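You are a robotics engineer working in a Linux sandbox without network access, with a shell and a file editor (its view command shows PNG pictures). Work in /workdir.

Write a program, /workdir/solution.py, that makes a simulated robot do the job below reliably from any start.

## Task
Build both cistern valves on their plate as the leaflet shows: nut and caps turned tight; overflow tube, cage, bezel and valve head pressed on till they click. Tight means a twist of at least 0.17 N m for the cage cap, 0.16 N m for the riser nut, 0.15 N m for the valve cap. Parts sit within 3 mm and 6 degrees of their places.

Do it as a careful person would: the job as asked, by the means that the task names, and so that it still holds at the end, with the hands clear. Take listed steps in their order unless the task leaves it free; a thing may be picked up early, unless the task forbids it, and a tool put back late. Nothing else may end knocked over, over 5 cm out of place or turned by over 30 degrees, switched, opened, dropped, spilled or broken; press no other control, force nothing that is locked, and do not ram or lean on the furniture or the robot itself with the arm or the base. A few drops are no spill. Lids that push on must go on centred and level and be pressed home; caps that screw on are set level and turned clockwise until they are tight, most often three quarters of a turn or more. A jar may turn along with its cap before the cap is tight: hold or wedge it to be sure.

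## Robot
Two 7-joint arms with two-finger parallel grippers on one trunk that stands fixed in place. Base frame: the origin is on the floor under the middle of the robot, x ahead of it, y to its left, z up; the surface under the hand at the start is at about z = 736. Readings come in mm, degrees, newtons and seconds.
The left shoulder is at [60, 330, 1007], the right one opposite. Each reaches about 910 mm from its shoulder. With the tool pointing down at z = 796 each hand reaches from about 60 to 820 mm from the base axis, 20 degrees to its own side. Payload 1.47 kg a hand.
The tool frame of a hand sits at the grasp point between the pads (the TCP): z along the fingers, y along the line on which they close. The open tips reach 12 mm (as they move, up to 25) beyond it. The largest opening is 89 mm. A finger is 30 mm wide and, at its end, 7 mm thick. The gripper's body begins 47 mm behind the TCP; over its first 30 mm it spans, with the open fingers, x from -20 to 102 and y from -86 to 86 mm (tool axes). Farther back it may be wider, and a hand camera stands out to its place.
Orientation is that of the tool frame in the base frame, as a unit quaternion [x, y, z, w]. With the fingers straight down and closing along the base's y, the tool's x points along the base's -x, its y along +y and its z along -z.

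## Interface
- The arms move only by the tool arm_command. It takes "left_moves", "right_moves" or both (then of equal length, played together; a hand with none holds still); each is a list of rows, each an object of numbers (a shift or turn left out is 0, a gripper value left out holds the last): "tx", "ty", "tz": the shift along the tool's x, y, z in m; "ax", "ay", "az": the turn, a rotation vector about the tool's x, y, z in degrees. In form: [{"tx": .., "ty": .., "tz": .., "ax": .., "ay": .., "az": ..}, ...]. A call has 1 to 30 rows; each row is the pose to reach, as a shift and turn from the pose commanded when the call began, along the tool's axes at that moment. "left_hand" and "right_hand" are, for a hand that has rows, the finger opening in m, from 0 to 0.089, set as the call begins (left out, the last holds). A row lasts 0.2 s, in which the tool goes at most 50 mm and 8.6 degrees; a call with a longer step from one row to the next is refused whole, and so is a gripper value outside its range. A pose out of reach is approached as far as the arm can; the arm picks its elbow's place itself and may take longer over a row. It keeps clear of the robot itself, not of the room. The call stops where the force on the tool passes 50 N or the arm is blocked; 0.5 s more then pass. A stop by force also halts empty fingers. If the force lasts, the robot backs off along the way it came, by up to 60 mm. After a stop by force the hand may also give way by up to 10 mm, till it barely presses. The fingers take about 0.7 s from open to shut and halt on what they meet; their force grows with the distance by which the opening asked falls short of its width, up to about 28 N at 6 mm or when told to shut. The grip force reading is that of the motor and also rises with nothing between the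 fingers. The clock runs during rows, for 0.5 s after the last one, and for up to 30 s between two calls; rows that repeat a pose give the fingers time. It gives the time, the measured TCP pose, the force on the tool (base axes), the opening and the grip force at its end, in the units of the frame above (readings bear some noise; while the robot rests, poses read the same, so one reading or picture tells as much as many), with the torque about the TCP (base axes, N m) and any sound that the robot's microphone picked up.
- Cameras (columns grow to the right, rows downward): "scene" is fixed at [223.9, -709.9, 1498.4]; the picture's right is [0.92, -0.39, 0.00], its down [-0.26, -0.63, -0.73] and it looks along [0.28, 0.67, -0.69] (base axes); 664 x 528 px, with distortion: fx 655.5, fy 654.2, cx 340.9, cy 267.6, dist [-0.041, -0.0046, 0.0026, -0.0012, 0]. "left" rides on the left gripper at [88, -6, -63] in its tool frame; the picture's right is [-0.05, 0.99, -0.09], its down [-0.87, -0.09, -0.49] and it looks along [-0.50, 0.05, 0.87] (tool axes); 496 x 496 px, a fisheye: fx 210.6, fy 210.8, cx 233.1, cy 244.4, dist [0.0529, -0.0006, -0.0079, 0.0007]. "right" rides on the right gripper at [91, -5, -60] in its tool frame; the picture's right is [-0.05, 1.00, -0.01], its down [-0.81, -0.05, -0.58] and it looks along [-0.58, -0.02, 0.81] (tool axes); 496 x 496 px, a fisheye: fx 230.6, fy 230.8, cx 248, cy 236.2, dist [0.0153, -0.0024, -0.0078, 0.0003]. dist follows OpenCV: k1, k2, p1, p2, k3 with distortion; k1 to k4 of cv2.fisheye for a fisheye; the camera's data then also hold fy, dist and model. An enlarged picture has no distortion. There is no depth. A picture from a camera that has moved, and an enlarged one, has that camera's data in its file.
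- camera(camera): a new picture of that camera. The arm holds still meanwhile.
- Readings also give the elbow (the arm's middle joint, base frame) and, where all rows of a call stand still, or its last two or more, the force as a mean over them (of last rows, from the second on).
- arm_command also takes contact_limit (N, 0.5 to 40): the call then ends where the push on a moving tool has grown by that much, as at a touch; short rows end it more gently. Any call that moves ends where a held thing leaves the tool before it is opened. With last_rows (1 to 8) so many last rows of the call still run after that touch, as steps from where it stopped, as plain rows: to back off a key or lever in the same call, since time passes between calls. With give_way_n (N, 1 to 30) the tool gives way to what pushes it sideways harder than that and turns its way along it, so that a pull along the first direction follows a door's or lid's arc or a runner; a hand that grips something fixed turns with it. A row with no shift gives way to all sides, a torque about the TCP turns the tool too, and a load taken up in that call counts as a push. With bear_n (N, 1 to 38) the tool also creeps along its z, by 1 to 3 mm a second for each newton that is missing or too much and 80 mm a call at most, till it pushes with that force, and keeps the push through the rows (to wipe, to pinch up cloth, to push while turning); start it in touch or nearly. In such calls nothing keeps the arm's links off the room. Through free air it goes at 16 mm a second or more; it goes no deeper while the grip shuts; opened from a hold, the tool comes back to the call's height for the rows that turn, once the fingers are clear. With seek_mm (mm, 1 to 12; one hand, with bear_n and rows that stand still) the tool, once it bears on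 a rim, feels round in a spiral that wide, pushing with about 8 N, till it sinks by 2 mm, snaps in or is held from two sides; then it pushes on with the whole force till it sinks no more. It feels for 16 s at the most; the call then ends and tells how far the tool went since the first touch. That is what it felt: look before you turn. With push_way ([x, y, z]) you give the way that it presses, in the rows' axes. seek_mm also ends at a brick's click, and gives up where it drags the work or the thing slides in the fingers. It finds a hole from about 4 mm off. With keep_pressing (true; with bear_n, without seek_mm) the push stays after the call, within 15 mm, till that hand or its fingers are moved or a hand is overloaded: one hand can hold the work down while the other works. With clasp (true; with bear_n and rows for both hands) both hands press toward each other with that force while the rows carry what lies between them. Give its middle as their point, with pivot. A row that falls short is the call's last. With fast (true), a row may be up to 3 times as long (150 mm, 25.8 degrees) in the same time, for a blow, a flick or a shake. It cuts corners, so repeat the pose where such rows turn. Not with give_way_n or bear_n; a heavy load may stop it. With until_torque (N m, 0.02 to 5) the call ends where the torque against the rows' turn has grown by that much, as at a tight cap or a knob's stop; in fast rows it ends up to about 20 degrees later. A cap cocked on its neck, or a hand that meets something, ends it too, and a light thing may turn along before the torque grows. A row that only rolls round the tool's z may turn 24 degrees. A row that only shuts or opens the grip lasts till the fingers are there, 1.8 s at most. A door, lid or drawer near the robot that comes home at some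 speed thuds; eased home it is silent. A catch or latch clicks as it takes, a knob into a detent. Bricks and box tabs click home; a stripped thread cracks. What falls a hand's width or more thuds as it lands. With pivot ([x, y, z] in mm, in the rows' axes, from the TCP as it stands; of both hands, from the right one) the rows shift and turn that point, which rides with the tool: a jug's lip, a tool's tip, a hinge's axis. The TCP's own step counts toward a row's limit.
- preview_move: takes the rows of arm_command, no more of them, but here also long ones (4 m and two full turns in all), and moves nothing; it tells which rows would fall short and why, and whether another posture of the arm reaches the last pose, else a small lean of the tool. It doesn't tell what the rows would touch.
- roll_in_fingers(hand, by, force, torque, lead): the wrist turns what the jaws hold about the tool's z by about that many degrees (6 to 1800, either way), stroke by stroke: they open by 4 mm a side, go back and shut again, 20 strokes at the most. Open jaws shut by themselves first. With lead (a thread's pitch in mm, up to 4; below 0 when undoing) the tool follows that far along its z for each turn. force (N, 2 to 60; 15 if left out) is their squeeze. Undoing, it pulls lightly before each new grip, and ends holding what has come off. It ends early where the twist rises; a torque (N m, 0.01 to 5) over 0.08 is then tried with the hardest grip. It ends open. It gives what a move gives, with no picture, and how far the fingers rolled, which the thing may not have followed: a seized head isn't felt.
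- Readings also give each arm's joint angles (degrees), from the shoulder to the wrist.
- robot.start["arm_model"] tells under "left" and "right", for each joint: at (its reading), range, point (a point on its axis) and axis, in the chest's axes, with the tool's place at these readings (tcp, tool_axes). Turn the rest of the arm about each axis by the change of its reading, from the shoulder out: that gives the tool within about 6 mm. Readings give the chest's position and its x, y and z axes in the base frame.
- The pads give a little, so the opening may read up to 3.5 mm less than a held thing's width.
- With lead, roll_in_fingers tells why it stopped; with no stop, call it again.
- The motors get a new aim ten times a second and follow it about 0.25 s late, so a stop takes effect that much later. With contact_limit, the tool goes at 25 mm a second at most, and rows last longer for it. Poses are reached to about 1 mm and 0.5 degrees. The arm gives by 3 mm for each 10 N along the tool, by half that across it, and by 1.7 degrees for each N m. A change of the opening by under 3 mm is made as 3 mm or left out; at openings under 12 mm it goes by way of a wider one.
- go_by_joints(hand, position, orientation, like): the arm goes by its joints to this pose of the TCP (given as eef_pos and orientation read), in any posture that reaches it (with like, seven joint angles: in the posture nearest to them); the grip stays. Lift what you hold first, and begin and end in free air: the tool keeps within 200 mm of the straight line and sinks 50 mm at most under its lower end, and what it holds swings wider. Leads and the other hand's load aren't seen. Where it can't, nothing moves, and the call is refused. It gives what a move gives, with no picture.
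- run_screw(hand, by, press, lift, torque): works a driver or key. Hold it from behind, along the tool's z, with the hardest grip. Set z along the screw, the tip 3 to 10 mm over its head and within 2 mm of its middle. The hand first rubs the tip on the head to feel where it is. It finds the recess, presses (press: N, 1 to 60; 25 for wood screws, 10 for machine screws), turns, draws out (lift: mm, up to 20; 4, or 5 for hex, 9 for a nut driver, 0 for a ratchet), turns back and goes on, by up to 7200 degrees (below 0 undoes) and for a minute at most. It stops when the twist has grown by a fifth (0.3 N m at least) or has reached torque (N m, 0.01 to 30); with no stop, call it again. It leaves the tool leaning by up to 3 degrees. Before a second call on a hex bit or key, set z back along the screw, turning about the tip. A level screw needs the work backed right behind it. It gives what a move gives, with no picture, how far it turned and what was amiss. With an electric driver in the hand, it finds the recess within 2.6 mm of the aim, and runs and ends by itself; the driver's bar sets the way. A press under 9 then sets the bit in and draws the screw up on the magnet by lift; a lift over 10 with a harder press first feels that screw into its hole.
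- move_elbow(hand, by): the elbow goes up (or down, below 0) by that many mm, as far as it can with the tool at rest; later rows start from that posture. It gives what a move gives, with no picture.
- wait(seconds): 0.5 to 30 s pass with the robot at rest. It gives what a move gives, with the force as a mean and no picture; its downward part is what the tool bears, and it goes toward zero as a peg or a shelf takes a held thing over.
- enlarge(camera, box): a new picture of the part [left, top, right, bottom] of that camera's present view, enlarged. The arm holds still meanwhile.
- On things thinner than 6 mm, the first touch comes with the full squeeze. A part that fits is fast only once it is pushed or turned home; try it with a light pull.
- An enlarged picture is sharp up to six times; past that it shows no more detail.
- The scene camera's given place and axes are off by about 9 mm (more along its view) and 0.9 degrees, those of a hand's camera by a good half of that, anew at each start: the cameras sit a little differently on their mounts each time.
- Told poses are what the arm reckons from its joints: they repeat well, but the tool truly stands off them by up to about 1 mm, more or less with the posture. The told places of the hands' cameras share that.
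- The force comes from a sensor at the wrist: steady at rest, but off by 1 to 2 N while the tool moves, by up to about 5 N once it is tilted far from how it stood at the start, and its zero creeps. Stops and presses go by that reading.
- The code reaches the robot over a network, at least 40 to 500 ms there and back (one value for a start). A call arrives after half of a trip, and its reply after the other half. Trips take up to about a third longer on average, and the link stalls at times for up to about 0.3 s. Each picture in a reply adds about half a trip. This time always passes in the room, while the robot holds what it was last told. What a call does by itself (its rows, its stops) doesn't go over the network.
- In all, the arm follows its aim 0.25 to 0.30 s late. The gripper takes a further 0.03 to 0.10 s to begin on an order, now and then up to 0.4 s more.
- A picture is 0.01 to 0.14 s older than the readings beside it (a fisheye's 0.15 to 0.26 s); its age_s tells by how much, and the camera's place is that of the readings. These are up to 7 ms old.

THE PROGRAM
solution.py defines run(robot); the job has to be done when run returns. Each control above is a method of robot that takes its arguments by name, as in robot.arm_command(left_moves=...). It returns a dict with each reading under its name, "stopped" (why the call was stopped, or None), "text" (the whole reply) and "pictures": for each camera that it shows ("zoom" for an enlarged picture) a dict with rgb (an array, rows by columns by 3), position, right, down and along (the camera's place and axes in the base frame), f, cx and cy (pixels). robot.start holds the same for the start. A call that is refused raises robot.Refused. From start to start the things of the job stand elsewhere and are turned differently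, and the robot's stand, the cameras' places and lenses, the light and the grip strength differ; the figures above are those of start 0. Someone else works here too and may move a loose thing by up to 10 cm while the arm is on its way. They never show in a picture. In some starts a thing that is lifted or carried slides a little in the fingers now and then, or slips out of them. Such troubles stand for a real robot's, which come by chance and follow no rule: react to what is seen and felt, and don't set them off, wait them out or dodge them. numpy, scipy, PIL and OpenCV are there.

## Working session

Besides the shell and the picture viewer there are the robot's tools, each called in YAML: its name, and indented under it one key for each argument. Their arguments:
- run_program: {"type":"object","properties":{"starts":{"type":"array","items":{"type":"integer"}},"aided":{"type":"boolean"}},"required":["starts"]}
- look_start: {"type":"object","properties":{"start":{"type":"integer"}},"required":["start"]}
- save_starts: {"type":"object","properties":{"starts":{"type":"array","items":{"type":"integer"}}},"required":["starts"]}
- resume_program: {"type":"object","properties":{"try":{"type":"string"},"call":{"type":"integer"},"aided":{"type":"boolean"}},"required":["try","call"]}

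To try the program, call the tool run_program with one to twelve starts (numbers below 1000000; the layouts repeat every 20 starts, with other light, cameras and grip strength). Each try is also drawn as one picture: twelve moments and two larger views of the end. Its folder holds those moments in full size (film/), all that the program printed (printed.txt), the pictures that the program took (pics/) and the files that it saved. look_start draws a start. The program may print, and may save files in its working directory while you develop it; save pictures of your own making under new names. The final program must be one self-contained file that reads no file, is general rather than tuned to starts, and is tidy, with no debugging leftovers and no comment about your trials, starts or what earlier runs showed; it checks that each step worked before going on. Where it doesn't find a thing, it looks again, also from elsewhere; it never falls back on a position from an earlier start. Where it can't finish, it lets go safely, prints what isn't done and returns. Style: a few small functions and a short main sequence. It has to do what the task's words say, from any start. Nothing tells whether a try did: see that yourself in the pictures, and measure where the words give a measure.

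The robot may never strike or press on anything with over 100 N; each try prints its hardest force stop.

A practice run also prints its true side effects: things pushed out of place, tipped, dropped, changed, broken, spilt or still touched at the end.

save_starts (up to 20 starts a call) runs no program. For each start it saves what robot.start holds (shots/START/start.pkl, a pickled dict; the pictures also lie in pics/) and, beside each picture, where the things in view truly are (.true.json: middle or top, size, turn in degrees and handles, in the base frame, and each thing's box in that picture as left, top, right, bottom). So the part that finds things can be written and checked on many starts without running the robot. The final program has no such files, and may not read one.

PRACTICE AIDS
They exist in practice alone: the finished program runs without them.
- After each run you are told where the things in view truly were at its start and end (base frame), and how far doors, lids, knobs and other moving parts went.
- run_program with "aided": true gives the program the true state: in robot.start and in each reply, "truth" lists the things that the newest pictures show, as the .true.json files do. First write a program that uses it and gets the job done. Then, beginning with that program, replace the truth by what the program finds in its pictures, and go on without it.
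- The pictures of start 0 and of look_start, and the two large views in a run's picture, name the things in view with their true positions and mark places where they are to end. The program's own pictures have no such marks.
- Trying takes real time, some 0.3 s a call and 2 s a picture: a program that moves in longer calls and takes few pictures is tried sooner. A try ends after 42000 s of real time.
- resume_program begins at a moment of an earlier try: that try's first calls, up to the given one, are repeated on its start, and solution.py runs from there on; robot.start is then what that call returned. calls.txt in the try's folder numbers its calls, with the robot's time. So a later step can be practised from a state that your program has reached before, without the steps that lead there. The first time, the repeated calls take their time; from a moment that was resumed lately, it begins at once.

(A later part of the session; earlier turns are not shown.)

run_program:
  starts: [120,121,122,123,124,125,126,127,128,129]

```text
start 120: the simulator could not run this start; take another

start 121: the simulator could not run this start; take another

start 122: the simulator could not run this start; take another

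start 123: the simulator could not run this start; take another

start 124: the program ran to its end; ended at 540 s after 318 calls; force stops 0; side effects: none; picture: runs/086_start124/film.png
truly, at the start (base frame, mm): outlet seal middle [400.0, 506.0, 754.0], turned 1.0 degrees; half flush float middle [344.0, 292.0, 758.0], turned -88.0 degrees; float spacer middle [301.0, 353.0, 754.0], turned 126.0 degrees; full flush float middle [550.0, 504.0, 754.0], turned -102.0 degrees; ring button middle [598.0, 378.0, 757.0], turned -110.0 degrees; centre button middle [410.0, 54.0, 759.0], turned -160.0 degrees; cone washer middle [312.0, -98.0, 749.0], turned -9.0 degrees; grit filter middle [420.0, 12.0, 756.0], turned -165.0 degrees; riser pipe middle [405.0, -268.0, 790.0], turned -152.0 degrees; float stop middle [320.0, -202.0, 752.0], turned 81.0 degrees; fill float middle [650.0, -284.0, 765.0], turned 108.0 degrees; diaphragm middle [351.0, -4.0, 753.0], turned -46.0 degrees; overflow tube middle [367.0, 139.0, 762.0], turned 156.0 degrees; valve cage middle [459.0, 361.0, 778.0], turned -88.0 degrees; cage cap middle [714.0, 505.0, 757.0], turned 72.0 degrees; button bezel middle [593.0, 101.0, 760.0], turned 35.0 degrees
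truly, at the end (base frame, mm): outlet seal middle [400.0, 506.0, 754.0], turned 1.0 degrees; half flush float middle [344.0, 292.0, 758.0], turned -88.0 degrees; float spacer middle [301.0, 353.0, 754.0], turned 126.0 degrees; full flush float middle [550.0, 504.0, 754.0], turned -102.0 degrees; ring button middle [598.0, 378.0, 757.0], turned -110.0 degrees; centre button middle [410.0, 54.0, 759.0], turned -160.0 degrees; cone washer middle [566.0, 73.0, 749.0], turned -67.0 degrees; grit filter middle [420.0, 12.0, 756.0], turned -165.0 degrees; riser pipe middle [405.0, -268.0, 790.0], turned -152.0 degrees; float stop middle [320.0, -202.0, 752.0], turned 81.0 degrees; fill float middle [650.0, -284.0, 765.0], turned 108.0 degrees; diaphragm middle [351.0, -4.0, 753.0], turned -46.0 degrees; overflow tube middle [367.0, 139.0, 762.0], turned 156.0 degrees; valve cage middle [459.0, 361.0, 778.0], turned -87.0 degrees; cage cap middle [714.0, 505.0, 757.0], turned 72.0 degrees; button bezel middle [594.0, 102.0, 760.0], turned 36.0 degrees
At the cone washer: the cone washer has slipped.
At the cone washer: no way to take the cone washer.
At the cone washer: the cone washer is not where it was.
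At the cone washer: no way to take the cone washer.
At the cone washer: the cone washer is not where it was.
At the cone washer: the cone washer is not where it was.
At the cone washer: the cone washer is not where it was.
Stopped: the cone washer could not be fitted. Not fitted: cone washer, outlet seal, grit filter, overflow tube, riser pipe, half flush float, riser nut, float spacer, float stop, full flush float, fill float, valve cage, valve head, cage cap, diaphragm, button bezel, valve cap, ring button, centre button

start 125: the simulator could not run this start; take another

start 126: the program ran to its end; ended at 900 s after 529 calls; force stops 0; side effects: none; picture: runs/086_start126/film.png
truly, at the start (base frame, mm): outlet seal middle [649.0, 81.0, 752.0], turned 80.0 degrees; half flush float middle [339.0, 466.0, 756.0], turned -56.0 degrees; float spacer middle [433.0, -242.0, 752.0], turned 44.0 degrees; full flush float middle [468.0, 250.0, 752.0], turned -99.0 degrees; ring button middle [498.0, 327.0, 755.0], turned 92.0 degrees; centre button middle [375.0, 168.0, 757.0], turned 9.0 degrees; cone washer middle [517.0, -160.0, 747.0], turned -20.0 degrees; grit filter middle [355.0, -12.0, 754.0], turned -117.0 degrees; riser pipe middle [458.0, 80.0, 791.0], turned 164.0 degrees; float stop middle [646.0, -15.0, 750.0], turned -160.0 degrees; fill float middle [502.0, -306.0, 765.0], turned -179.0 degrees; diaphragm middle [566.0, 468.0, 751.0], turned 113.0 degrees; overflow tube middle [357.0, 254.0, 761.0], turned -160.0 degrees; valve cage middle [842.0, 349.0, 779.0], turned -24.0 degrees; cage cap middle [356.0, 360.0, 756.0], turned -159.0 degrees; button bezel middle [675.0, 174.0, 758.0], turned 44.0 degrees
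truly, at the end (base frame, mm): outlet seal middle [649.0, 81.0, 752.0], turned 80.0 degrees; half flush float middle [339.0, 466.0, 756.0], turned -56.0 degrees; float spacer middle [433.0, -242.0, 752.0], turned 44.0 degrees; full flush float middle [468.0, 250.0, 752.0], turned -99.0 degrees; ring button middle [498.0, 327.0, 755.0], turned 92.0 degrees; centre button middle [375.0, 168.0, 757.0], turned 9.0 degrees; cone washer middle [554.0, 11.0, 812.0], turned -2.0 degrees; grit filter middle [355.0, -12.0, 754.0], turned -117.0 degrees; riser pipe middle [458.0, 80.0, 791.0], turned 164.0 degrees; float stop middle [646.0, -15.0, 750.0], turned -160.0 degrees; fill float middle [502.0, -306.0, 765.0], turned -179.0 degrees; diaphragm middle [566.0, 468.0, 751.0], turned 113.0 degrees; overflow tube middle [357.0, 254.0, 761.0], turned -160.0 degrees; valve cage middle [842.0, 349.0, 779.0], turned -24.0 degrees; cage cap middle [356.0, 360.0, 756.0], turned -159.0 degrees; button bezel middle [675.0, 174.0, 758.0], turned 44.0 degrees
At the cone washer: the cone washer is not on its valve.
At the cone washer: the cone washer is not where it was.
At the cone washer: the cone washer is not where it was.
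At the cone washer: no way to take the cone washer.
At the cone washer: the cone washer is not where it was.
At the cone washer: the cone washer is not where it was.
At the cone washer: something is in the way to the cone washer.
Stopped: the cone washer could not be fitted. Not fitted: cone washer, outlet seal, grit filter, overflow tube, riser pipe, half flush float, riser nut, float spacer, float stop, full flush float, fill float, valve cage, valve head, cage cap, diaphragm, button bezel, valve cap, ring button, centre button

start 127: the simulator could not run this start; take another

start 128: the simulator could not run this start; take another

start 129: the simulator could not run this start; take another
```

View /workdir/runs/086_start124/film.png

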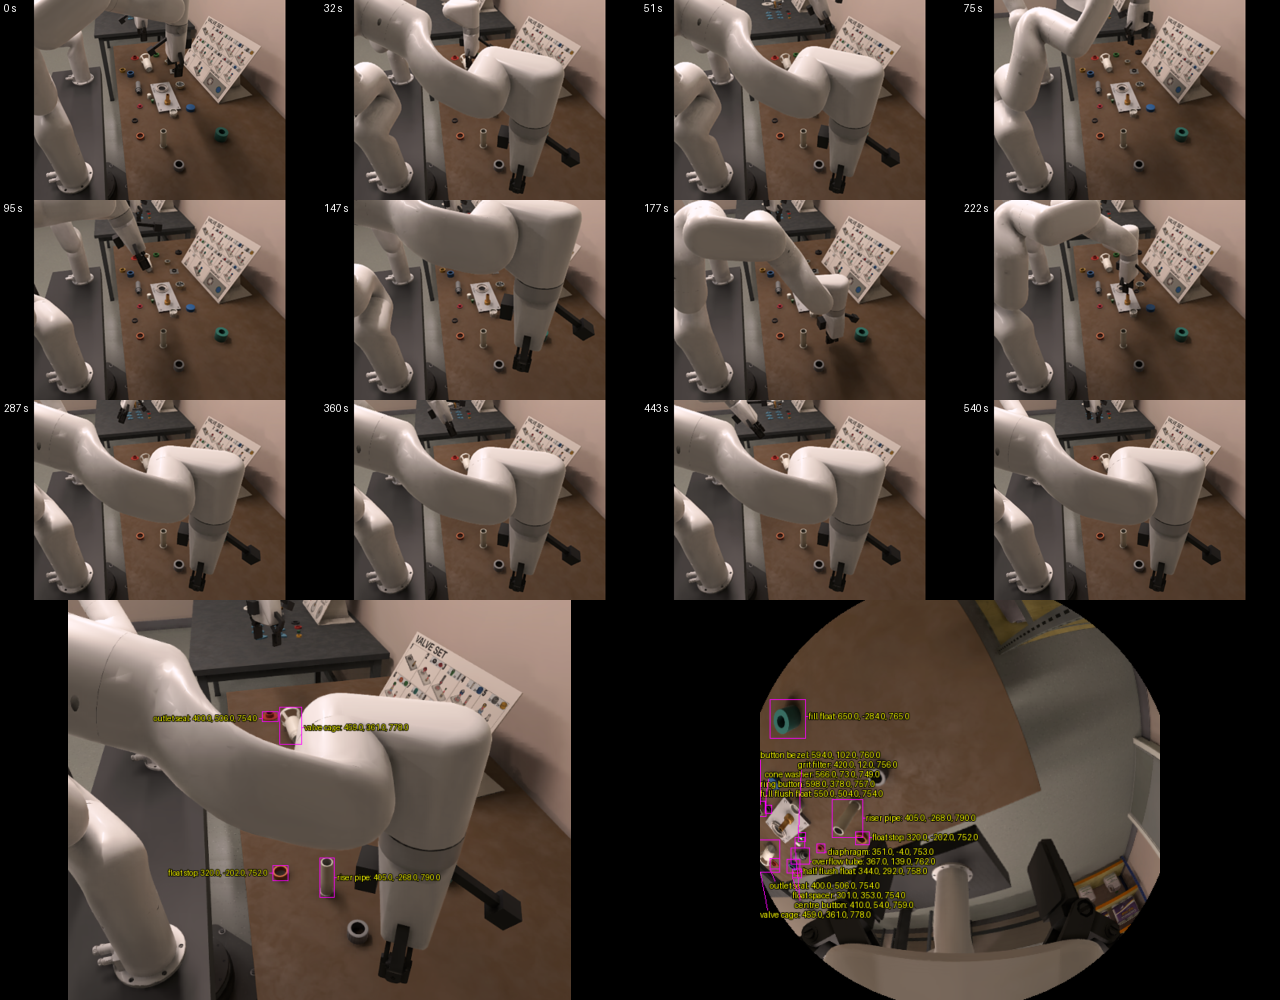

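View /workdir/runs/086_start126/film.png

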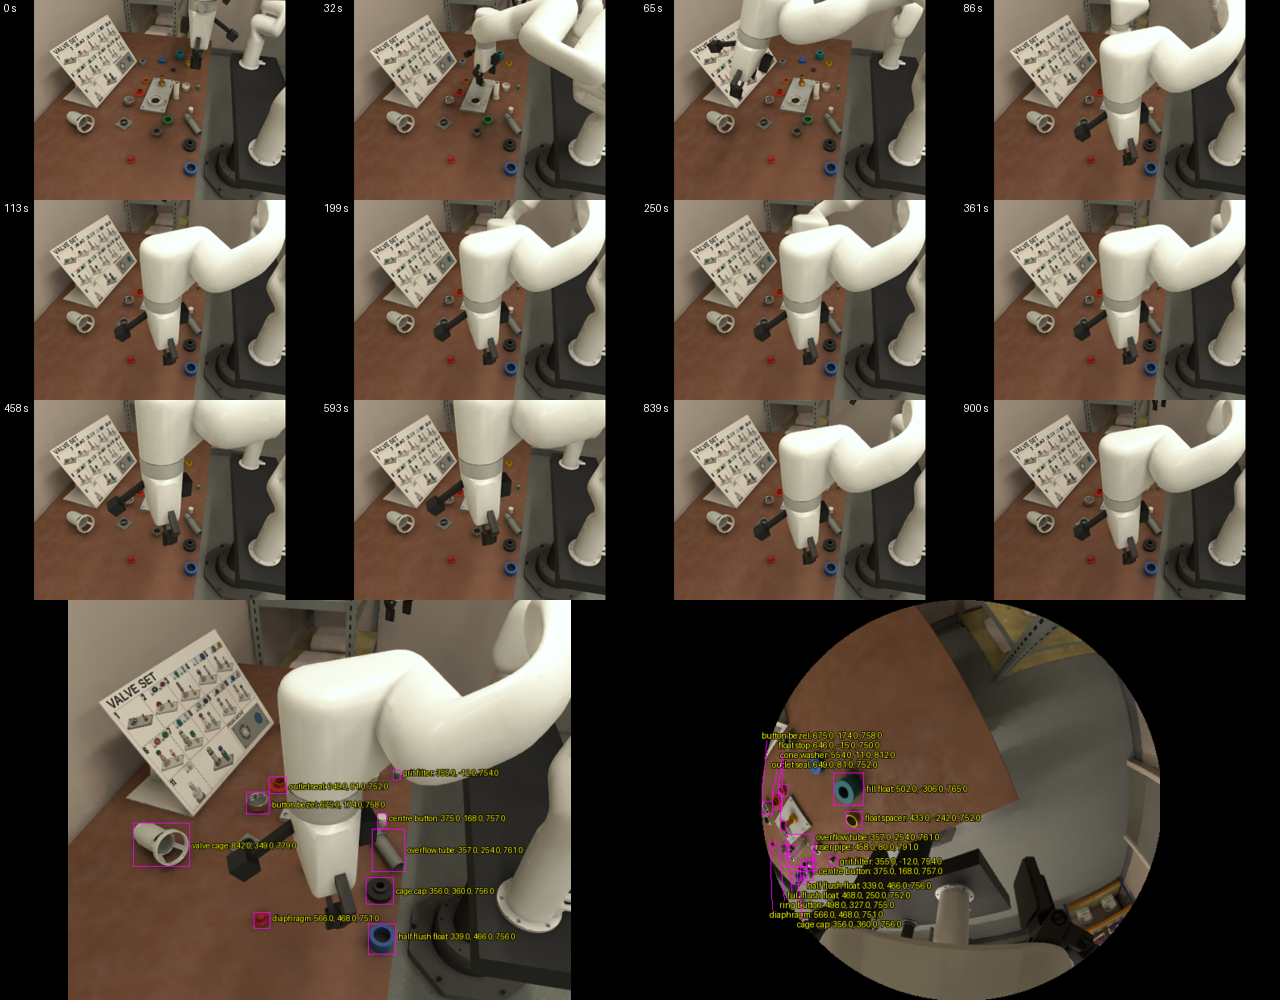

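```bash
cd /workdir; ls runs | tail -15; df -h . /tmp; free -g; nproc; uptime; du -sh runs; ls runs/086_start124 runs/086_start120 2>&1 | head -30
```

```text
085_start86
085_start87
085_start88
085_start89
085_start90
086_start120
086_start121
086_start122
086_start123
086_start124
086_start125
086_start126
086_start127
086_start128
086_start129
Filesystem      Size  Used Avail Use% Mounted on
/dev/vda        252G   27G   55G  33% /
/dev/vda        252G   27G   55G  33% /
               total        used        free      shared  buff/cache   available
Mem:               3           0           3           0           0           3
Swap:              0           0           0
2
 19:12:25 up 1 day,  3:50,  0 users,  load average: 0.26, 0.56, 0.84
25G	runs
runs/086_start120:
pics
printed.txt
solution.py

runs/086_start124:
calls.txt
film
film.png
pics
printed.txt
solution.py
```

```bash
cd /workdir && for s in 120 121 122 123 125 127 128 129; do echo "== $s: $(ls runs/086_start$s/pics | wc -l) files; last: $(ls runs/086_start$s/pics | tail -1)"; cat runs/086_start$s/printed.txt | tail -5; ls -la --time-style=full-iso runs/086_start$s | tail -3; done; ls -la --time-style=full-iso runs/086_start124 runs/086_start126
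```

```text
== 120: 400 files; last: 993_zoom.png
The riser nut is tight at 0.37 N m.
At the cage cap: a snap fit came loose.
The cage cap is tight at 0.42 N m.
drwxr-xr-x   2 agent agent 20480 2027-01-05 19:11:52.175721142 +0000 pics
-rw-r--r--   1 agent agent   111 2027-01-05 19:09:51.436379540 +0000 printed.txt
-rw-r--r--   1 agent agent 81747 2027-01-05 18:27:44.701390293 +0000 solution.py
== 121: 472 files; last: 996_zoom.png
At the overflow tube: the left arm, on its way, stopped in row 11 (left hand): the held thing left the tool; the commanded pose is now the measured one.
The riser nut is tight at 0.41 N m.
At the full flush float: the right arm, on its way, stopped in row 13 (right hand): the held thing left the tool; the commanded pose is now the measured one.
The cage cap is tight at 0.72 N m.
drwxr-xr-x   2 agent agent 20480 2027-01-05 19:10:16.972196397 +0000 pics
-rw-r--r--   1 agent agent   382 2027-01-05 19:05:31.856367130 +0000 printed.txt
-rw-r--r--   1 agent agent 81747 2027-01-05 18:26:23.776671226 +0000 solution.py
== 122: 414 files; last: 998_zoom.png
The riser nut is tight at 0.65 N m.
The cage cap is tight at 0.74 N m.
drwxr-xr-x   2 agent agent 20480 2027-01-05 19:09:13.495269690 +0000 pics
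-rw-r--r--   1 agent agent    71 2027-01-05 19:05:37.792367414 +0000 printed.txt
-rw-r--r--   1 agent agent 81747 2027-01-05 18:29:00.583661456 +0000 solution.py
== 123: 408 files; last: 999_zoom.png
The riser nut is tight at 0.43 N m.
The cage cap is tight at 0.64 N m.
drwxr-xr-x   2 agent agent 20480 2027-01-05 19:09:59.585763440 +0000 pics
-rw-r--r--   1 agent agent    71 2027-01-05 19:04:53.985731981 +0000 printed.txt
-rw-r--r--   1 agent agent 81747 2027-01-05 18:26:23.648600045 +0000 solution.py
== 125: 434 files; last: 995_zoom.png
The outlet seal sits too high.
At the outlet seal: the right hand did not feel the table.
The riser nut is tight at 0.41 N m.
At the cage cap: a snap fit came loose.
The cage cap is tight at 0.46 N m.
drwxr-xr-x   2 agent agent 20480 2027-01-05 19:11:46.648050035 +0000 pics
-rw-r--r--   1 agent agent   201 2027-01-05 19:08:12.120565744 +0000 printed.txt
-rw-r--r--   1 agent agent 81747 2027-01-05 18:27:33.389765478 +0000 solution.py
== 127: 414 files; last: 996_zoom.png
The riser nut is tight at 0.41 N m.
The cage cap is tight at 0.50 N m.
drwxr-xr-x   2 agent agent 20480 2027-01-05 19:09:11.309394732 +0000 pics
-rw-r--r--   1 agent agent    71 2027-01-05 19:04:44.212364853 +0000 printed.txt
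-rw-r--r--   1 agent agent 81747 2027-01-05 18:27:41.073599337 +0000 solution.py
== 128: 444 files; last: 996_zoom.png
At the riser pipe: the right arm did not get where it should.
The riser nut is tight at 0.40 N m.
At the valve cage: the valve cage is not where it was.
The cage cap is tight at 0.44 N m.
drwxr-xr-x   2 agent agent 20480 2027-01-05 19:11:54.875983995 +0000 pics
-rw-r--r--   1 agent agent   188 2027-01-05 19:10:53.156382491 +0000 printed.txt
-rw-r--r--   1 agent agent 81747 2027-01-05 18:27:30.675684363 +0000 solution.py
== 129: 414 files; last: 993_zoom.png
At the riser nut: the right hand did not get to the riser nut.
The riser nut is tight at 0.45 N m.
The cage cap is tight at 0.48 N m.
drwxr-xr-x   2 agent agent 20480 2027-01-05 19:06:27.510751864 +0000 pics
-rw-r--r--   1 agent agent   134 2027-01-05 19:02:28.748358377 +0000 printed.txt
-rw-r--r--   1 agent agent 81747 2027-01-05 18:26:22.500140544 +0000 solution.py
runs/086_start124:
total 1260
drwxr-xr-x   4 agent agent    4096 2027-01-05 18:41:12.380297358 +0000 .
drwxr-xr-x 244 agent agent   12288 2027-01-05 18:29:07.164262688 +0000 ..
-rw-r--r--   1 agent agent    6780 1970-01-01 00:00:00.000000000 +0000 calls.txt
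drwxr-xr-x   2 agent agent    4096 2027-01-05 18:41:12.352297357 +0000 film
-rw-r--r--   1 agent agent 1162322 1970-01-01 00:00:00.000000000 +0000 film.png
drwxr-xr-x   2 agent agent   12288 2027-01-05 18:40:41.254078275 +0000 pics
-rw-r--r--   1 agent agent     687 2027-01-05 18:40:42.692295939 +0000 printed.txt
-rw-r--r--   1 agent agent   81747 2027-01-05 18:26:18.452199762 +0000 solution.py

runs/086_start126:
total 1304
drwxr-xr-x   4 agent agent    4096 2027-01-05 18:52:07.636328684 +0000 .
drwxr-xr-x 244 agent agent   12288 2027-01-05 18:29:07.164262688 +0000 ..
-rw-r--r--   1 agent agent   11418 1970-01-01 00:00:00.000000000 +0000 calls.txt
drwxr-xr-x   2 agent agent    4096 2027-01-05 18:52:07.592328682 +0000 film
-rw-r--r--   1 agent agent 1190521 1970-01-01 00:00:00.000000000 +0000 film.png
drwxr-xr-x   2 agent agent   20480 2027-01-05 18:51:22.682795177 +0000 pics
-rw-r--r--   1 agent agent     707 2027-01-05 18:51:30.220326895 +0000 printed.txt
-rw-r--r--   1 agent agent   81747 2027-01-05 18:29:07.167391137 +0000 solution.py
```

```bash
cd /workdir && cat src/6_*.py
```

```text
# ---------------------------------------------------------------- choosing poses

def effort(arm, hand, points):
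    """How awkward a pose is, for the arm's limits and for nearby things; infinite if it won't do."""
    slack, roll = min(arm.slack(hand), arm.slack(hand.moved(40 * UP)), arm.leeway(hand)), arm.attitude(hand)[2]
    if slack < 2 or abs(roll) > 145 or arm.bend(hand) < 20:
        return np.inf
    gap = min(arm.gap(hand, points), hand.back(25).gap(points))
    return 120 / gap + 40 / slack + (roll / 90) ** 2 if gap > 0.5 else np.inf


def nearest(arms, body):
    return min(arms, key=lambda arm: norm(arm.shoulder - body.foot))


def easiest(arm, hands, points, across=np.zeros(3)):
    """The least awkward of the poses, if it can be with the fingers closing across the given line."""
    cost, hand = min(((effort(arm, hand, points) + 8 * abs(hand.axes[:, 1] @ across), hand) for hand in hands), key=first)
    if cost == np.inf:
        raise Trouble(f"no room for the {arm.name} hand")
    return hand


def carried(hand, body, goal, angle=0):
    """Where the hand is once the body in it is at the goal, turned by the angle about the vertical."""
    rotation = turn(angle * UP) @ turn(swing(body.axis, goal.axis))
    return hand.moved(goal.middle - rotation @ body.middle, rotation)


def best_carry(arm, hand, body, goal, points):
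    """The least awkward way to have the body at the goal: (effort, hand)."""
    hands = [carried(hand, body, goal, angle) for angle in range(0, 360, 15)]
    return min(((effort(arm, hand.opened(10), points), hand) for hand in hands), key=first)


def grip_on(body, depth, angle, lean=0, shift=(0, 0, 0)):
    """The hand with its fingers on the body and their tips that far from its top or upper end, then shifted."""
    end = body.reversed if body.axis[2] < -0.9 else body
    axes = frame(end.axis, UP + [0.01, 0, 0]) @ pointing_down(angle, lean)
    tips = end.top - depth * end.axis + axes @ shift
    heights = np.arange(0, body.shape.height, 0.4)
    x, _, z = ((body.foot + np.outer(heights * body.scale, body.axis) - tips) @ axes).T
    between = heights[(abs(x) < 15) & (z < 0)]
    width = 2 * body.scale * body.shape.radius_between(*between[[0, -1]]) if len(between) > 5 else 0
    return Hand(tips, axes, width).back(fingertip(width))


def grips(body, hold):
    """Ways to take a part: (cost, the fingers' lean against its axis, the hand with its fingers on it)."""
    if body.upright:
        depth, shifts, leans = hold * body.scale, ((0, 0), (7, 0), (-7, 0)), (0, 10, 20, 30, 38, -15, -25)
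    elif body.standing:
        depth, shifts, leans = body.height - 2, ((0, 0), (6, 0), (12, 0), (-13, 2)), (-37, 30, 45, 53, 59)
    else:
        depth, shifts = min(body.height / 2, 35), ((0, 10), (0, 0), (-4, 0), (4, 0))
        leans = (-45, -37, -30, -55, -75, -90, -105, -120, 60, 75, 90, 105, 120, 135)
    for angle, lean, (side, bite) in itertools.product(range(0, 360, 10), leans, shifts):
        hand = grip_on(body, depth, angle, lean, (side, 0, bite))
        bite -= max(0, body.lowest + 2.3 - hand.lowest) / max(0.5, -hand.axes[2, 2])
        if hand.axes[2, 2] < -0.5 and bite > (3 - depth if body.standing else -4):
            yield 2 * abs(side) - bite, lean, grip_on(body, depth, angle, lean, (side, 0, bite))


def next_rest(hand, body):
    """How a part held like this is best left at the origin: upright or about to fall so, else on its side."""
    across, upright = unit(hand.axes[:, 1] * FLAT), Body(body.name, np.zeros(3), UP, body.scale)
    tilted = (upright.spun(way * tilt * across).lowered_to(0) for tilt in (0, 15, 30, 45, 60, 70) for way in (1, -1))
    for goal in itertools.chain(itertools.takewhile(lambda goal: goal.rights_itself, tilted),
                                lying(body.name, body.scale, bearing(across) + np.array([90, -90]))):
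        pose = carried(hand, body, goal)
        drop, lean = (20, 74) if body.name in RUBBER else (1 if goal.rights_itself else 8, 61)
        if pose.lowest > -drop and norm(swing(-UP, pose.axes[:, 2])) < lean and goal.axis @ body.axis > -0.9:
            return goal
    return body.moved(-body.middle).lowered_to(0)


def choose_grip(arms, bench, step):
    """The arm, its hand's pose and how much wider to open it, to get the part home with the fewest changes of grip."""
    body, home = bench.loose[step.name], bench.home(step)
    points = bench.obstacles(step.name)
    points = points[norm(points - body.middle) < 350]
    over = Hand(home.foot + (entry(bench, home) + body.height) * UP, pointing_down(0), 0)
    options = []
    for cost, lean, hand in grips(body, step.hold):
        cost += 100 * sum(norm(hand.at - other.at) < 50 and np.vdot(hand.axes, other.axes) > 2.7 for other in bench.failed)
        if not body.upright:
            cost += 10 * hand.axes[2, 2] + 30 * abs(hand.axes[2, 1]) + 70 * norm(next_rest(hand, body).axis - UP)
        rooms = [(room, extra) for room, extra in ((22, 0), (14, 2), (7, 12)) if hand.width and
                 (body.upright or all(hand.opened(room).back(way).gap(body.skin) > 2 for way in range(0, 60, 10)))]
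        for arm, (room, extra) in itertools.product(arms, rooms):
            if body.upright and (lean or arm.slack(over) < 12):
                extra += 80 + abs(lean)
            options.append((cost + extra + effort(arm, hand.opened(room), points), arm, hand, room))
    cost, *choice = min(options, key=first, default=[np.inf])
    if cost == np.inf:
        bench.misses.append(body)
        raise Trouble(f"no way to take the {step.name}")
    return choice


def entry(bench, home):
    """How far above its home a part is clear of everything on its valve."""
    return max(other.top[2] for other in bench.stack(home)) - home.foot[2]


# ---------------------------------------------------------------- handling

def two_views(arm, bench, body, hover):
    """Pictures of a body from the hover pose, where the arm then is, and from straight above it."""
    travel(arm, bench, hover.moved((body.middle - hover.at - hover.axes @ arm.eye) * FLAT), stay_high=True)
    above = arm.look(body)
    travel(arm, bench, hover)
    return [arm.look(body), above]


def measure(arm, bench, body, hover):
    """Where exactly a loose part is, and after a fall which way round."""
    views, shifts = two_views(arm, bench, body, hover), around(9, 0 if body.standing else 6)
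    poses = slopes(body) + slopes(body.reversed) * (body.name in bench.fallen and not (body.upright and body.shape.symmetric))
    match, seen = max((locate(pose, views, shifts, (2, 2, 2), leeway(body)[1]) for pose in poses),
                      key=lambda found: found[0] + 0.06 * found[1].upright)
    print('  measure',body.name,arm.name,'%.2f col %.1f'%(match,views[0].off_colour(seen)),(seen.foot-body.foot)@frame(UP,views[0].axes[:,0]))
    if match < 0.35 or views[0].off_colour(seen) > 5 or fit(seen, views[:1], (0, 0, 0))[0] < 0.25:
        bench.misses.append(body)
        raise Trouble(f"the {body.name} is not where it was")
    return seen


def close_on(arm, body, width):
    """Shuts the fingers on a part; on rubber only so far that it keeps its shape."""
    soft, (least, most) = body.name in RUBBER, RUBBER.get(body.name, (-2.5, 4) if body.upright else (-8, 8))
    for slack in np.arange(10 if soft else 1) / 20:
        arm.grip(soft * (width - (least + most) / 2 - 0.3))
        print('  close',body.name,'%.1f %.1f'%(width,arm.hand.width-width))
        if least - slack < width - arm.hand.width < most + slack:
            break
        arm.grip(max(width, arm.hand.width) + 4)
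    else:
        raise Trouble(f"the fingers missed the {body.name}")
    arm.holds(body)
    flat = max(0, 1 - (arm.hand.width + 0.7) / width) * soft
    arm.held = replace(arm.held, foot=arm.held.foot * [1, 0, 1], axis=unit(arm.held.axis * [1, 0, 1]), squash=(0, flat, 0))


def pick(arm, bench, body, hand, room):
    """Takes a loose part, unless it turns out to lie the other way round or slides; tells whether it did."""
    away = 25 + (body.skin[:, 2].max() - hand.lowest if body.standing else 35)
    bench.loose[body.name] = seen = measure(arm, bench, body, hand.opened(room).back(away))
    if seen.axis @ body.axis < 0.9:
        return False
    hand = carried(hand, body, seen)
    low = replace(hand, width=2 * body.radius).opened(room)
    low = low.moved((seen.foot[2] - low.lowest) * UP)
    if body.upright and body.top[2] < bench.level + 50 and low.gap(bench.obstacles(body.name)) > 3:
        arm.go(hand.back(away), width=low.width)
        rise = arm.touch(low, 6)
        seen = seen.moved(rise)
        print('  TOUCH',body.name,arm.name,'%.2f'%rise[2],'table %.2f'%(seen.foot[2]-bench.level))
        arm.go(hand.moved(rise))
    else:
        arm.go(hand.back(away - 15))
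        arm.centre_on(seen.middle)
        if arm.feel(arm.aim.back(15 - away), 4, 3) and norm(arm.hand.at - hand.at) > 8:
            arm.go(hand.back(away))
            raise Trouble(f"something is in the way to the {body.name}")
    arm.centre_on(seen.middle)
    close_on(arm, seen, hand.width)
    del bench.loose[body.name]
    return lift(arm, bench)


def lift(arm, bench):
    """Lifts the gripped part; tells whether it is held well, and else puts it back."""
    hand, body = arm.hand, arm.load
    arm.go(arm.aim.moved(30 * UP))
    in_place = sees_load(arm)
    if not (in_place or arm.gripping):
        raise Trouble(f"the {body.name} did not come along")
    if arm.hand.width < hand.width - 3 or body.upright and not in_place:
        let_down(arm, bench, hand)
    return bool(arm.held)


def sees_load(arm):
    """Measures how the part sits in the fingers; tells whether it is there."""
    view = arm.look(arm.load)
    view.riders = [arm.hand]
    slides = np.outer(np.arange(-35 if arm.gripping else -10, 10, 0.5), UP)
    match, seen = locate(arm.load, [view], slides, (1, 0.7, 0.7), 1)
    print('  LOAD',seen.name,arm.name,'%.2f'%match,(seen.foot-arm.load.foot)@frame(UP,view.axes[:,0]))
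    if match > 0.35:
        arm.holds(seen)
    return match > 0.35 and not arm.shut


def release(arm, rise):
    body, arm.held = replace(arm.load, squash=(0, 0, 0)), None
    arm.grip(arm.hand.width + 9 + np.mean(RUBBER.get(body.name, 0)))
    arm.go(arm.aim.back(rise))
    return body


def choose_spot(arm, bench, helper):
    """The hand's pose that leaves its part where the helper can take it, well in from the table's edge."""
    body, points = arm.load, bench.obstacles()
    tree, rest = cKDTree(points[:, :2]), next_rest(arm.hand, body)
    far = sum(np.maximum(0, abs(norm((bench.spots - a.shoulder) * FLAT) - 520) - 90) for a in (arm, helper))
    edges = ConvexHull(bench.spots[:, :2]).equations
    inset = -(bench.spots[:, :2] @ edges[:, :2].T + edges[:, 2]).max(1)
    room = np.minimum(tree.query(bench.spots[:, :2])[0], 100) + 0.3 * np.minimum(inset, 170)
    best = np.inf, None
    for count, spot in enumerate(bench.spots[np.argsort(far - room + 0.05 * norm(bench.spots - body.middle))]):
        near = points[norm(points - spot) < 400]
        for angle in range(0, 360, 20):
            hand = carried(arm.hand, body, rest.moved(spot), angle)
            cost, goal = effort(arm, hand.opened(10), near), arm.held.moved(hand.at, hand.axes)
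            if cost < best[0]:
                ways = [(way, 0) for way in range(0, 360, 60)] if rest.rights_itself else [(0, -37)]
                cost += min(effort(helper, grip_on(goal, goal.height / 3, *way).opened(14), near) for way in ways)
                best = min(best, (cost + 200 / max(0.1, tree.query(goal.skin[:, :2])[0].min() - 8), hand), key=first)
        if best[0] < 8 + count / 2:
            return best[1]
    raise Trouble(f"no room to set the {body.name} down")


def let_down(arm, bench, hand):
    """Feels down to about that pose and leaves the held part on the table."""
    if not arm.feel(hand.moved(10 * UP), 4, 4):
        arm.feel(hand.moved(-8 * UP), 3, 1)
    body = release(arm, 75)
    bench.loose[body.name] = (replace(body, axis=UP) if body.rights_itself else body).lowered_to(bench.level)


def set_down(arm, bench, helper):
    hand = choose_spot(arm, bench, helper)
    hand = hand.moved(max(0, bench.level - hand.lowest) * UP)
    travel(arm, bench, hand.moved(35 * UP))
    let_down(arm, bench, hand)


def fetch(arms, bench, step):
    """Gets the part into the fingers of an arm that can fit it, upright and taken from above."""
    for _ in range(5):
        arm, hand, room = choose_grip(arms, bench, step)
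        make_way(arms, arm, bench)
        bench.failed.append(hand)  # until it has gone without trouble
        taken = pick(arm, bench, bench.loose[step.name], hand, room)
        bench.failed.pop()
        if taken:
            home = bench.home(step)
            if arm.held.axis[2] < -0.99 and approach(arm, bench, home)[0] < np.inf:
                return arm
            set_down(arm, bench, nearest(arms, home))
    raise Trouble(f"the {step.name} could not be brought to its valve")


def approach(arm, bench, home):
    """The hand's pose with the part at home, by a way that the arm can go: (effort, hand)."""
    cost, hand = best_carry(arm, arm.hand, arm.load, home, bench.beside(home))
    return cost if arm.slack(hand.moved((entry(bench, home) + 20) * UP)) > 0 else np.inf, hand
```

```bash
cd /workdir && cat src/7_*.py src/8_*.py
```

```text
# ---------------------------------------------------------------- fitting

def lower(arm, hand, end, *careful):
    """Feels down to a height above the hand's pose; tells if it touched.

    Near the careful heights it goes step by step, steering out the arm's wavering and yielding to side forces.
    """
    rest = arm.force
    while (height := arm.aim.at[2] - hand.at[2]) > end + 0.1:
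        goal = max([end] + [min(z + 2.5, height - 0.9) for z in careful if height > z - 3.5])
        push = (arm.force - rest) * FLAT
        give = unit(push) * np.clip(0.4 * norm(push) - 0.25, 0, 0.6)
        hand = hand.moved(give)
        steer = give + 0.7 * (hand.at - arm.hand.at) * FLAT
        if arm.feel(arm.aim.moved(steer + (goal - height) * UP), 3, 3) or arm.force[2] > rest[2] + 2.5:
            return True
    return False


def lowest_way(bench, step, hand, wanted):
    """How near the hand can come to the wanted height above its pose without meeting the step's valve."""
    stack, least = np.vstack([other.skin for other in bench.stack(bench.home(step))]), 0.5 if step.push > 4 else 1.5
    return next((z for z in np.arange(wanted, 100, 0.5) if hand.moved(z * UP).gap(stack) > least), 100)


def put_on(arm, bench, step):
    """Centres the held part over its post and pushes it down as far as the hand can go."""
    home, post = bench.home(step), bench.fitted[step.post]
    rise = entry(bench, home)
    hover = approach(arm, bench, home)[1].moved((rise + 20) * UP)
    views = two_views(arm, bench, post, hover)
    match, seen = locate(post, views, around(4), (2, 2, 2), 0.4 * (post.height > 80), bench.stack(post))
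    print('  measure',post.name,arm.name,'%.2f'%match,(seen.foot-post.foot)@frame(UP,views[0].axes[:,0]))
    if not sees_load(arm):
        raise Trouble(f"the {step.name} has slipped")
    if match < 0.33:
        raise Trouble(f"the {post.name} cannot be made out")
    bench.recentre(seen)
    home, post = bench.home(step), bench.fitted[step.post]
    hand = carried(arm.hand, arm.load, home)
    is_washer = step.name == "cone washer"  # which drags on the inlet while it is squeezed
    low = lowest_way(bench, step, hand, rise - 12 if is_washer else -4)
    arm.go(hand.moved((rise + 4.5) * UP))
    mouth = post.top[2] - home.foot[2] - step.neck * bench.scale
    while lower(arm, hand, low, rise, mouth, step.rest) and not arm.shut:
        height = arm.hand.at[2] - hand.at[2]
        if is_washer or height < step.rest + np.clip((mouth - step.rest) / 2, 2.5, 7):
            arm.press(min(step.push, 28), hand.at[2] + low)
            break
        if height < low + 3:
            break
        if not arm.seek():
            raise Trouble(f"the {step.name} does not go on")
        hand = hand.moved((arm.aim.at - hand.at) * FLAT)
    if arm.shut:
        raise Trouble(f"the {step.name} has slipped")
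    print(' put_on',step.name,arm.load.foot-home.foot,'low',low,'rise %.1f'%rise)
    release(arm, 30 + step.hold)
    if is_washer:
        push_on_top(arm, bench, step, home.moved(rise * UP))


def inspect(arm, bench, step, lead=-0.1):
    """Where on its valve the part now sits; its outline must have that lead over the edges that it would hide."""
    home, post = bench.home(step), bench.fitted[step.post]
    home = home.moved((home.middle - post.top)[2] * post.axis * FLAT)
    rise = entry(bench, home) + 2
    span = np.clip(120 - home.height, 10, rise)
    view = arm.look(home.moved(span / 2 * UP), 6 + span / 3)
    match, seen = locate(home, [view], np.outer(np.arange(-3, rise, 0.5), post.axis), (1, 1, 3), 2, bench.stack(home))
    hidden = fit(post, [view], (1, 1, 1), 0, [Stencil(seen), *bench.stack(post)])[0]
    print(' after %.2f col %.1f'%(match,view.off_colour(seen, bench.stack(home))),seen.foot-home.foot,arm.name,step.name,'hid %.2f'%hidden)
    if match - 0.03 * view.off_colour(seen, bench.stack(home)) ** 2 < max(0.2, hidden + lead):
        raise Trouble(f"the {step.name} is not on its valve")
    return replace(home, foot=home.foot * FLAT + seen.foot * UP)


def push_on_top(arm, bench, step, body):
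    """Presses a part down with the fingertips on its rim, crosswise to how they were, which levels a cocked one."""
    rim = body.scale * body.shape.corner[body.shape.corner[:, 1] == body.shape.height, 0]
    width, points = 2 * rim.min() - 3 if step.clicks else rim.min() + rim.max() + 0.5, bench.beside(body)
    hands = [Hand(body.top, pointing_down(angle), width).back(fingertip(width)) for angle in range(0, 360, 15)]
    hand = easiest(arm, hands, points, arm.hand.axes[:, 1])
    low = lowest_way(bench, step, hand, bench.home(step).foot[2] - body.foot[2] - 4)
    travel(arm, bench, hand.moved(10 * UP))
    if lower(arm, hand, low, 0, low + 4):
        arm.press(step.push + 4, hand.at[2] + low)
    arm.feel(arm.aim.moved(4 * UP), 8, 2)
    arm.grip(2 * body.radius + 10)
    arm.go(hand.moved((40 + max(0, entry(bench, body) - body.height)) * UP))


def push_cage(arm, bench):
    """Presses the cage down by its sides, when its top is covered."""
    cage = bench.fitted["valve cage"]
    hands = [grip_on(cage, 0.5 * cage.height, angle, 55, (0, 0, 12)).opened(14) for angle in range(0, 360, 10)]
    hand = easiest(arm, hands, bench.obstacles(cage.name))
    travel(arm, bench, hand.back(50))
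    arm.feel(hand, 4, 4)
    arm.take_hold(cage.middle, hand.width - 14)
    arm.press(36, hand.at[2] - 7)
    arm.grip(hand.width)
    arm.go(hand.back(50))


def steady(arms, bench, cap):
    """Grips the valve head from the side, as the riser would turn with the cap; gives the arm that does."""
    head = bench.fitted["valve head"]
    arm = min(arms, key=lambda arm: arm.side * (bench.fitted["seat"].foot - head.foot)[1])
    hands = [grip_on(head, 0.9 * head.height, -angle * arm.side, 90, (0, 0, 7)).opened(16) for angle in (70, 80, 90)]
    hand = easiest(arm, hands, bench.beside(cap))
    make_way(arms, arm, bench)
    travel(arm, bench, hand.back(45))
    match, seen = locate(head, [arm.look(head)], around(4) @ hand.axes.T, (1, 0.1, 1), 0, [cap, *bench.stack(head)])
    print(' steady',match,seen.foot-head.foot,arm.reply[arm.name+'_joint angles'])
    if match < 0.3 or arm.feel(hand.moved((seen.foot - head.foot) * [1, 1, 0.5]), 5, 4):
        raise Trouble("the valve head cannot be held")
    arm.take_hold(seen.middle, hand.width - 16)
    return arm


def strokes(arms, bench, step):
    """The longest easy clockwise stroke on a cap or nut: (arm, the hand's first pose, degrees)."""
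    body, points, options = bench.home(step), bench.obstacles(step.name), []
    points = points[norm(points - body.middle) < 350]
    overhang = entry(bench, body) - body.height  # of the post, which the leaning hand has to reach past
    for arm, lean in itertools.product(arms, (0, 30, 35, 40, 47, 55)):
        depth = min(13, 100 - overhang) if lean else step.hold * body.scale - 1
        hands = [grip_on(body, depth, angle, lean) for angle in range(360, 0, -10)]
        costs = np.array(2 * [effort(arm, hand.opened(10), points) for hand in hands])
        slacks = 2 * [arm.slack(hand) for hand in hands]  # the wrist may flip over in a leaning stroke, which costs reach
        for i, n in itertools.product(range(36), range(3, 19)):
            extra = 80 + lean / 2 + 100 * (slacks[i] < 50 or slacks[i + n] < 175) if lean else 0
            options.append((costs[i:i + n + 1].max() / 2 + 600 / n + extra, arm, hands[i], 10 * n))
    cost, *choice = min(options, key=first)
    if cost == np.inf:
        raise Trouble(f"no way to turn the {body.name}")
    return choice


def turned(hand, centre, start, end):
    """Poses that turn the hand clockwise, between two angles, down the thread through the centre."""
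    angles = np.linspace(start, end, int(abs(end - start) / 8.2) + 2)[1:]
    return [hand.moved(-centre).moved(centre - PITCH * angle / 360 * UP, turn(-angle * UP)) for angle in angles]


def dry_stroke(arm, start, centre, stroke):
    """Turns the open hand through the stroke and back; gives how its readings drift with the angle."""
    angles, readings = np.linspace(0, stroke, stroke // 25 + 2), [arm.wrench(centre)]
    for begin, end in zip(angles, angles[1:]):
        arm.follow(turned(start, centre, begin, end))
        readings.append(arm.wrench(centre))
    arm.follow(turned(start, centre, stroke, 0) + [start])
    return make_interp_spline(angles, readings - readings[0], 1)


def wind(arm, centre, stroke, torque, rest, drift):
    """Turns what the fingers hold through a stroke, or until it is tight: (degrees, the twist if tight, else 0).

    The hand bears down and shifts with any side force, which could lever the valve out of its snap fit.
    Friction builds up along a stroke, so a twist that is only a little past the torque counts only early in it.
    """
    done = firm = slow = 0
    felt, clicks = arm.wrench(centre) - rest, arm.clicks
    while done < stroke and firm < 10 and arm.clicks == clicks and not arm.fell_short:
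        shift = 0.2 * (felt[:3] - 8 * UP)
        hand, centre = arm.aim.moved(shift), centre + shift
        stopped = arm.follow(turned(hand, centre, 0, 2 if slow else min(24, stroke - done)), until_torque=0.13 + slow / 5)
        done += wrap(bearing(hand.axes[:, 1]) - bearing(arm.aim.axes[:, 1])) + 1e-3
        felt = arm.wrench(centre) - rest - drift(done)
        firm += (felt[3] > torque + 0.05) + 10 * (felt[3] > torque + 0.2)
        slow = 5 if stopped else max(slow - 1, felt[3] > torque - 0.05)
        print(' %.0f:%.2f(%.0f,%.0f)'%(done,felt[3],norm(felt[:2]),felt[2]),end='')
    print()
    return done, felt[3] * (felt[3] > torque + 0.2 or firm >= 10 and done < 60)


def screw(arms, bench, step, body):
    """Turns a cap or nut down, stroke by stroke, until it is tight."""
    arm, last, stroke = strokes(arms, bench, step)
    print(' strokes',arm.name,arm.attitude(last),stroke)
    make_way(arms, arm, bench)
    start, clicks = last.opened(10).moved(body.foot - bench.home(step).foot), arm.clicks
    travel(arm, bench, start.moved(20 * UP))
    arm.feel(start, 3, 4)
    match, seen = locate(body, [arm.look(body)], around(3), (1.5, 1, 1), 0, bench.stack(body))
    centre = (seen if match > 0.35 else body).middle
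    start = start.moved((centre - body.middle) * FLAT)
    drift = dry_stroke(arm, start, centre, stroke)
    for _ in range(3000 // stroke + 2):
        if norm(arm.aim.at - start.at) > 2:
            raise Trouble(f"the {arm.name} hand did not get to the {step.name}")
        rest = arm.wrench(centre)
        centre = arm.take_hold(centre, last.width)
        done, twist = wind(arm, centre, stroke, step.torque, rest, drift)
        arm.follow([replace(arm.aim, at=arm.hand.at)])
        arm.grip(start.width)
        if arm.clicks < clicks:
            raise Trouble("a snap fit came loose")
        if twist:
            print(f"The {step.name} is tight at {twist:.2f} N m.")
            return arm.go(arm.aim.moved(40 * UP))
        start = start.moved(-min(PITCH * done / 360, start.at[2] - last.at[2]) * UP)
        arm.follow(turned(start, centre, done, 0) + [start])
    raise Trouble(f"the {step.name} does not get tight")


def tighten(arms, bench, step, body):
    """Screws a cap or nut tight, with the other hand's help where it takes that."""
    if step.post != "valve head":
        return screw(arms, bench, step, body)
    holder = steady(arms, bench, body)
    bench.hands = [holder.hand]
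    try:
        return screw([arm for arm in arms if arm is not holder], bench, step, body)
    finally:
        bench.hands = []
        holder.grip(holder.hand.width + 16)
        holder.go(holder.aim.back(120))


# ---------------------------------------------------------------- the job

def visit(arms, bench, step, anew=False):
    """Has a hand over the part's place, if need be anew from another side; gives its arm."""
    home = bench.home(step)
    for arm in arms * (not anew):
        if norm((arm.hand.at - home.foot) * FLAT) < 25 and arm.hand.axes[2, 2] < -0.99 and arm.hand.width > 2 * home.radius:
            return arm
    arm = nearest(arms, home)
    place = home.foot + (max(entry(bench, home), home.height + step.rest) + 50) * UP
    hands = [Hand(place, pointing_down(angle), 2 * home.radius + 10) for angle in range(0, 360, 15)]
    make_way(arms, arm, bench)
    travel(arm, bench, easiest(arm, hands, bench.beside(home), arm.hand.axes[:, 1] * anew))
    return arm


def make_click(arms, bench, step):
    """Presses on the snap fits of the step's valve in turn while a click is missing, or was undone by a pop."""
    stack = [body.name for body in bench.stack(bench.home(step))]
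    below = [other for other in LEAFLET if other.clicks and other.name in stack]
    for suspect in 3 * ([step] * step.clicks + (below[1:] or below)):
        if sum(arm.clicks for arm in arms) >= bench.clicks + step.clicks:
            return
        arm = visit(arms, bench, step)
        if suspect.name == "valve cage" and suspect is not step:
            push_cage(arm, bench)
        else:
            push_on_top(arm, bench, suspect, bench.home(suspect).moved(suspect.rest * UP))
    if sum(arm.clicks for arm in arms) < bench.clicks + step.clicks:
        print(f"A click is missing at the {step.name}.")


def settle(arms, bench, step):
    """Sees how the part sits on its valve, and presses or turns it home."""
    home = bench.home(step)
    body = inspect(visit(arms, bench, step), bench, step)
    for _ in range(0 if step.clicks or step.torque else 3):
        if body.foot[2] > home.foot[2] + 2.5:
            push_on_top(visit(arms, bench, step), bench, step, body)
            body = inspect(visit(arms, bench, step), bench, step)
    if body.foot[2] < home.foot[2] + step.rest + 5:
        make_click(arms, bench, step)
        if step.torque:
            tighten(arms, bench, step, body)
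    return body if body.foot[2] < home.foot[2] + 2.5 and not step.torque else inspect(visit(arms, bench, step), bench, step)


def free_hands(arms, bench):
    """Opens the hands; one that carries a part sets it down first."""
    for arm in arms:
        if arm.gripping and not arm.held:
            arm.grip(arm.hand.width + 16)
        elif arm.held and (sees_load(arm) or arm.gripping):
            set_down(arm, bench, arm)
        arm.held = None


def find_again(arms, bench, step, tries):
    """After a mishap, looks for the part on its valve and on the table."""
    home, taken = bench.home(step), step.name not in bench.loose
    last = bench.loose.get(step.name) or arms[0].load or arms[1].load or home
    free_hands(arms, bench)
    if taken and step.name in bench.loose:
        return
    if norm((last.foot - home.foot) * FLAT) < 25 or step.name in bench.fallen and tries > 2:
        with suppress(Trouble):
            inspect(visit(arms, bench, step, anew=True), bench, step, -0.1 if last is home else 0.4 - tries / 10)
            bench.loose.pop(step.name, None)
            return
    look_for(arms, bench, step.name, last.middle)


def install(arms, bench, step):
    """Gets one part from the table to its place, with several tries."""
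    for tries in range(7):
        try:
            if tries:
                find_again(arms, bench, step, tries)
            if step.name in bench.loose:
                put_on(fetch(arms, bench, step), bench, step)
            body, home = settle(arms, bench, step), bench.home(step)
            if body.foot[2] < home.foot[2] + 5:
                bench.fitted[step.name], bench.clicks = home, sum(arm.clicks for arm in arms)
                return
            print(f"The {step.name} sits too high.")
            if not step.torque or body.foot[2] > home.foot[2] + step.rest + 5:
                bench.loose[step.name] = body
                put_on(fetch(arms, bench, step), bench, step)
        except (Trouble, arms[0].robot.Refused) as trouble:
            print(f"At the {step.name}: {trouble}.")
    raise Trouble(f"the {step.name} could not be fitted")


def run(robot):
    arms, bench = [Arm(robot, "left"), Arm(robot, "right")], Bench()
    try:
        get_ready(arms, bench)
        for step in LEAFLET:
            install(arms, bench, step)
    except (Trouble, robot.Refused) as trouble:
        print(f"Stopped: {trouble}. Not fitted:", ", ".join(s.name for s in LEAFLET if s.name not in bench.fitted))
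    with suppress(Trouble, robot.Refused):
        free_hands(arms, bench)
        make_way(arms, None, bench)
```

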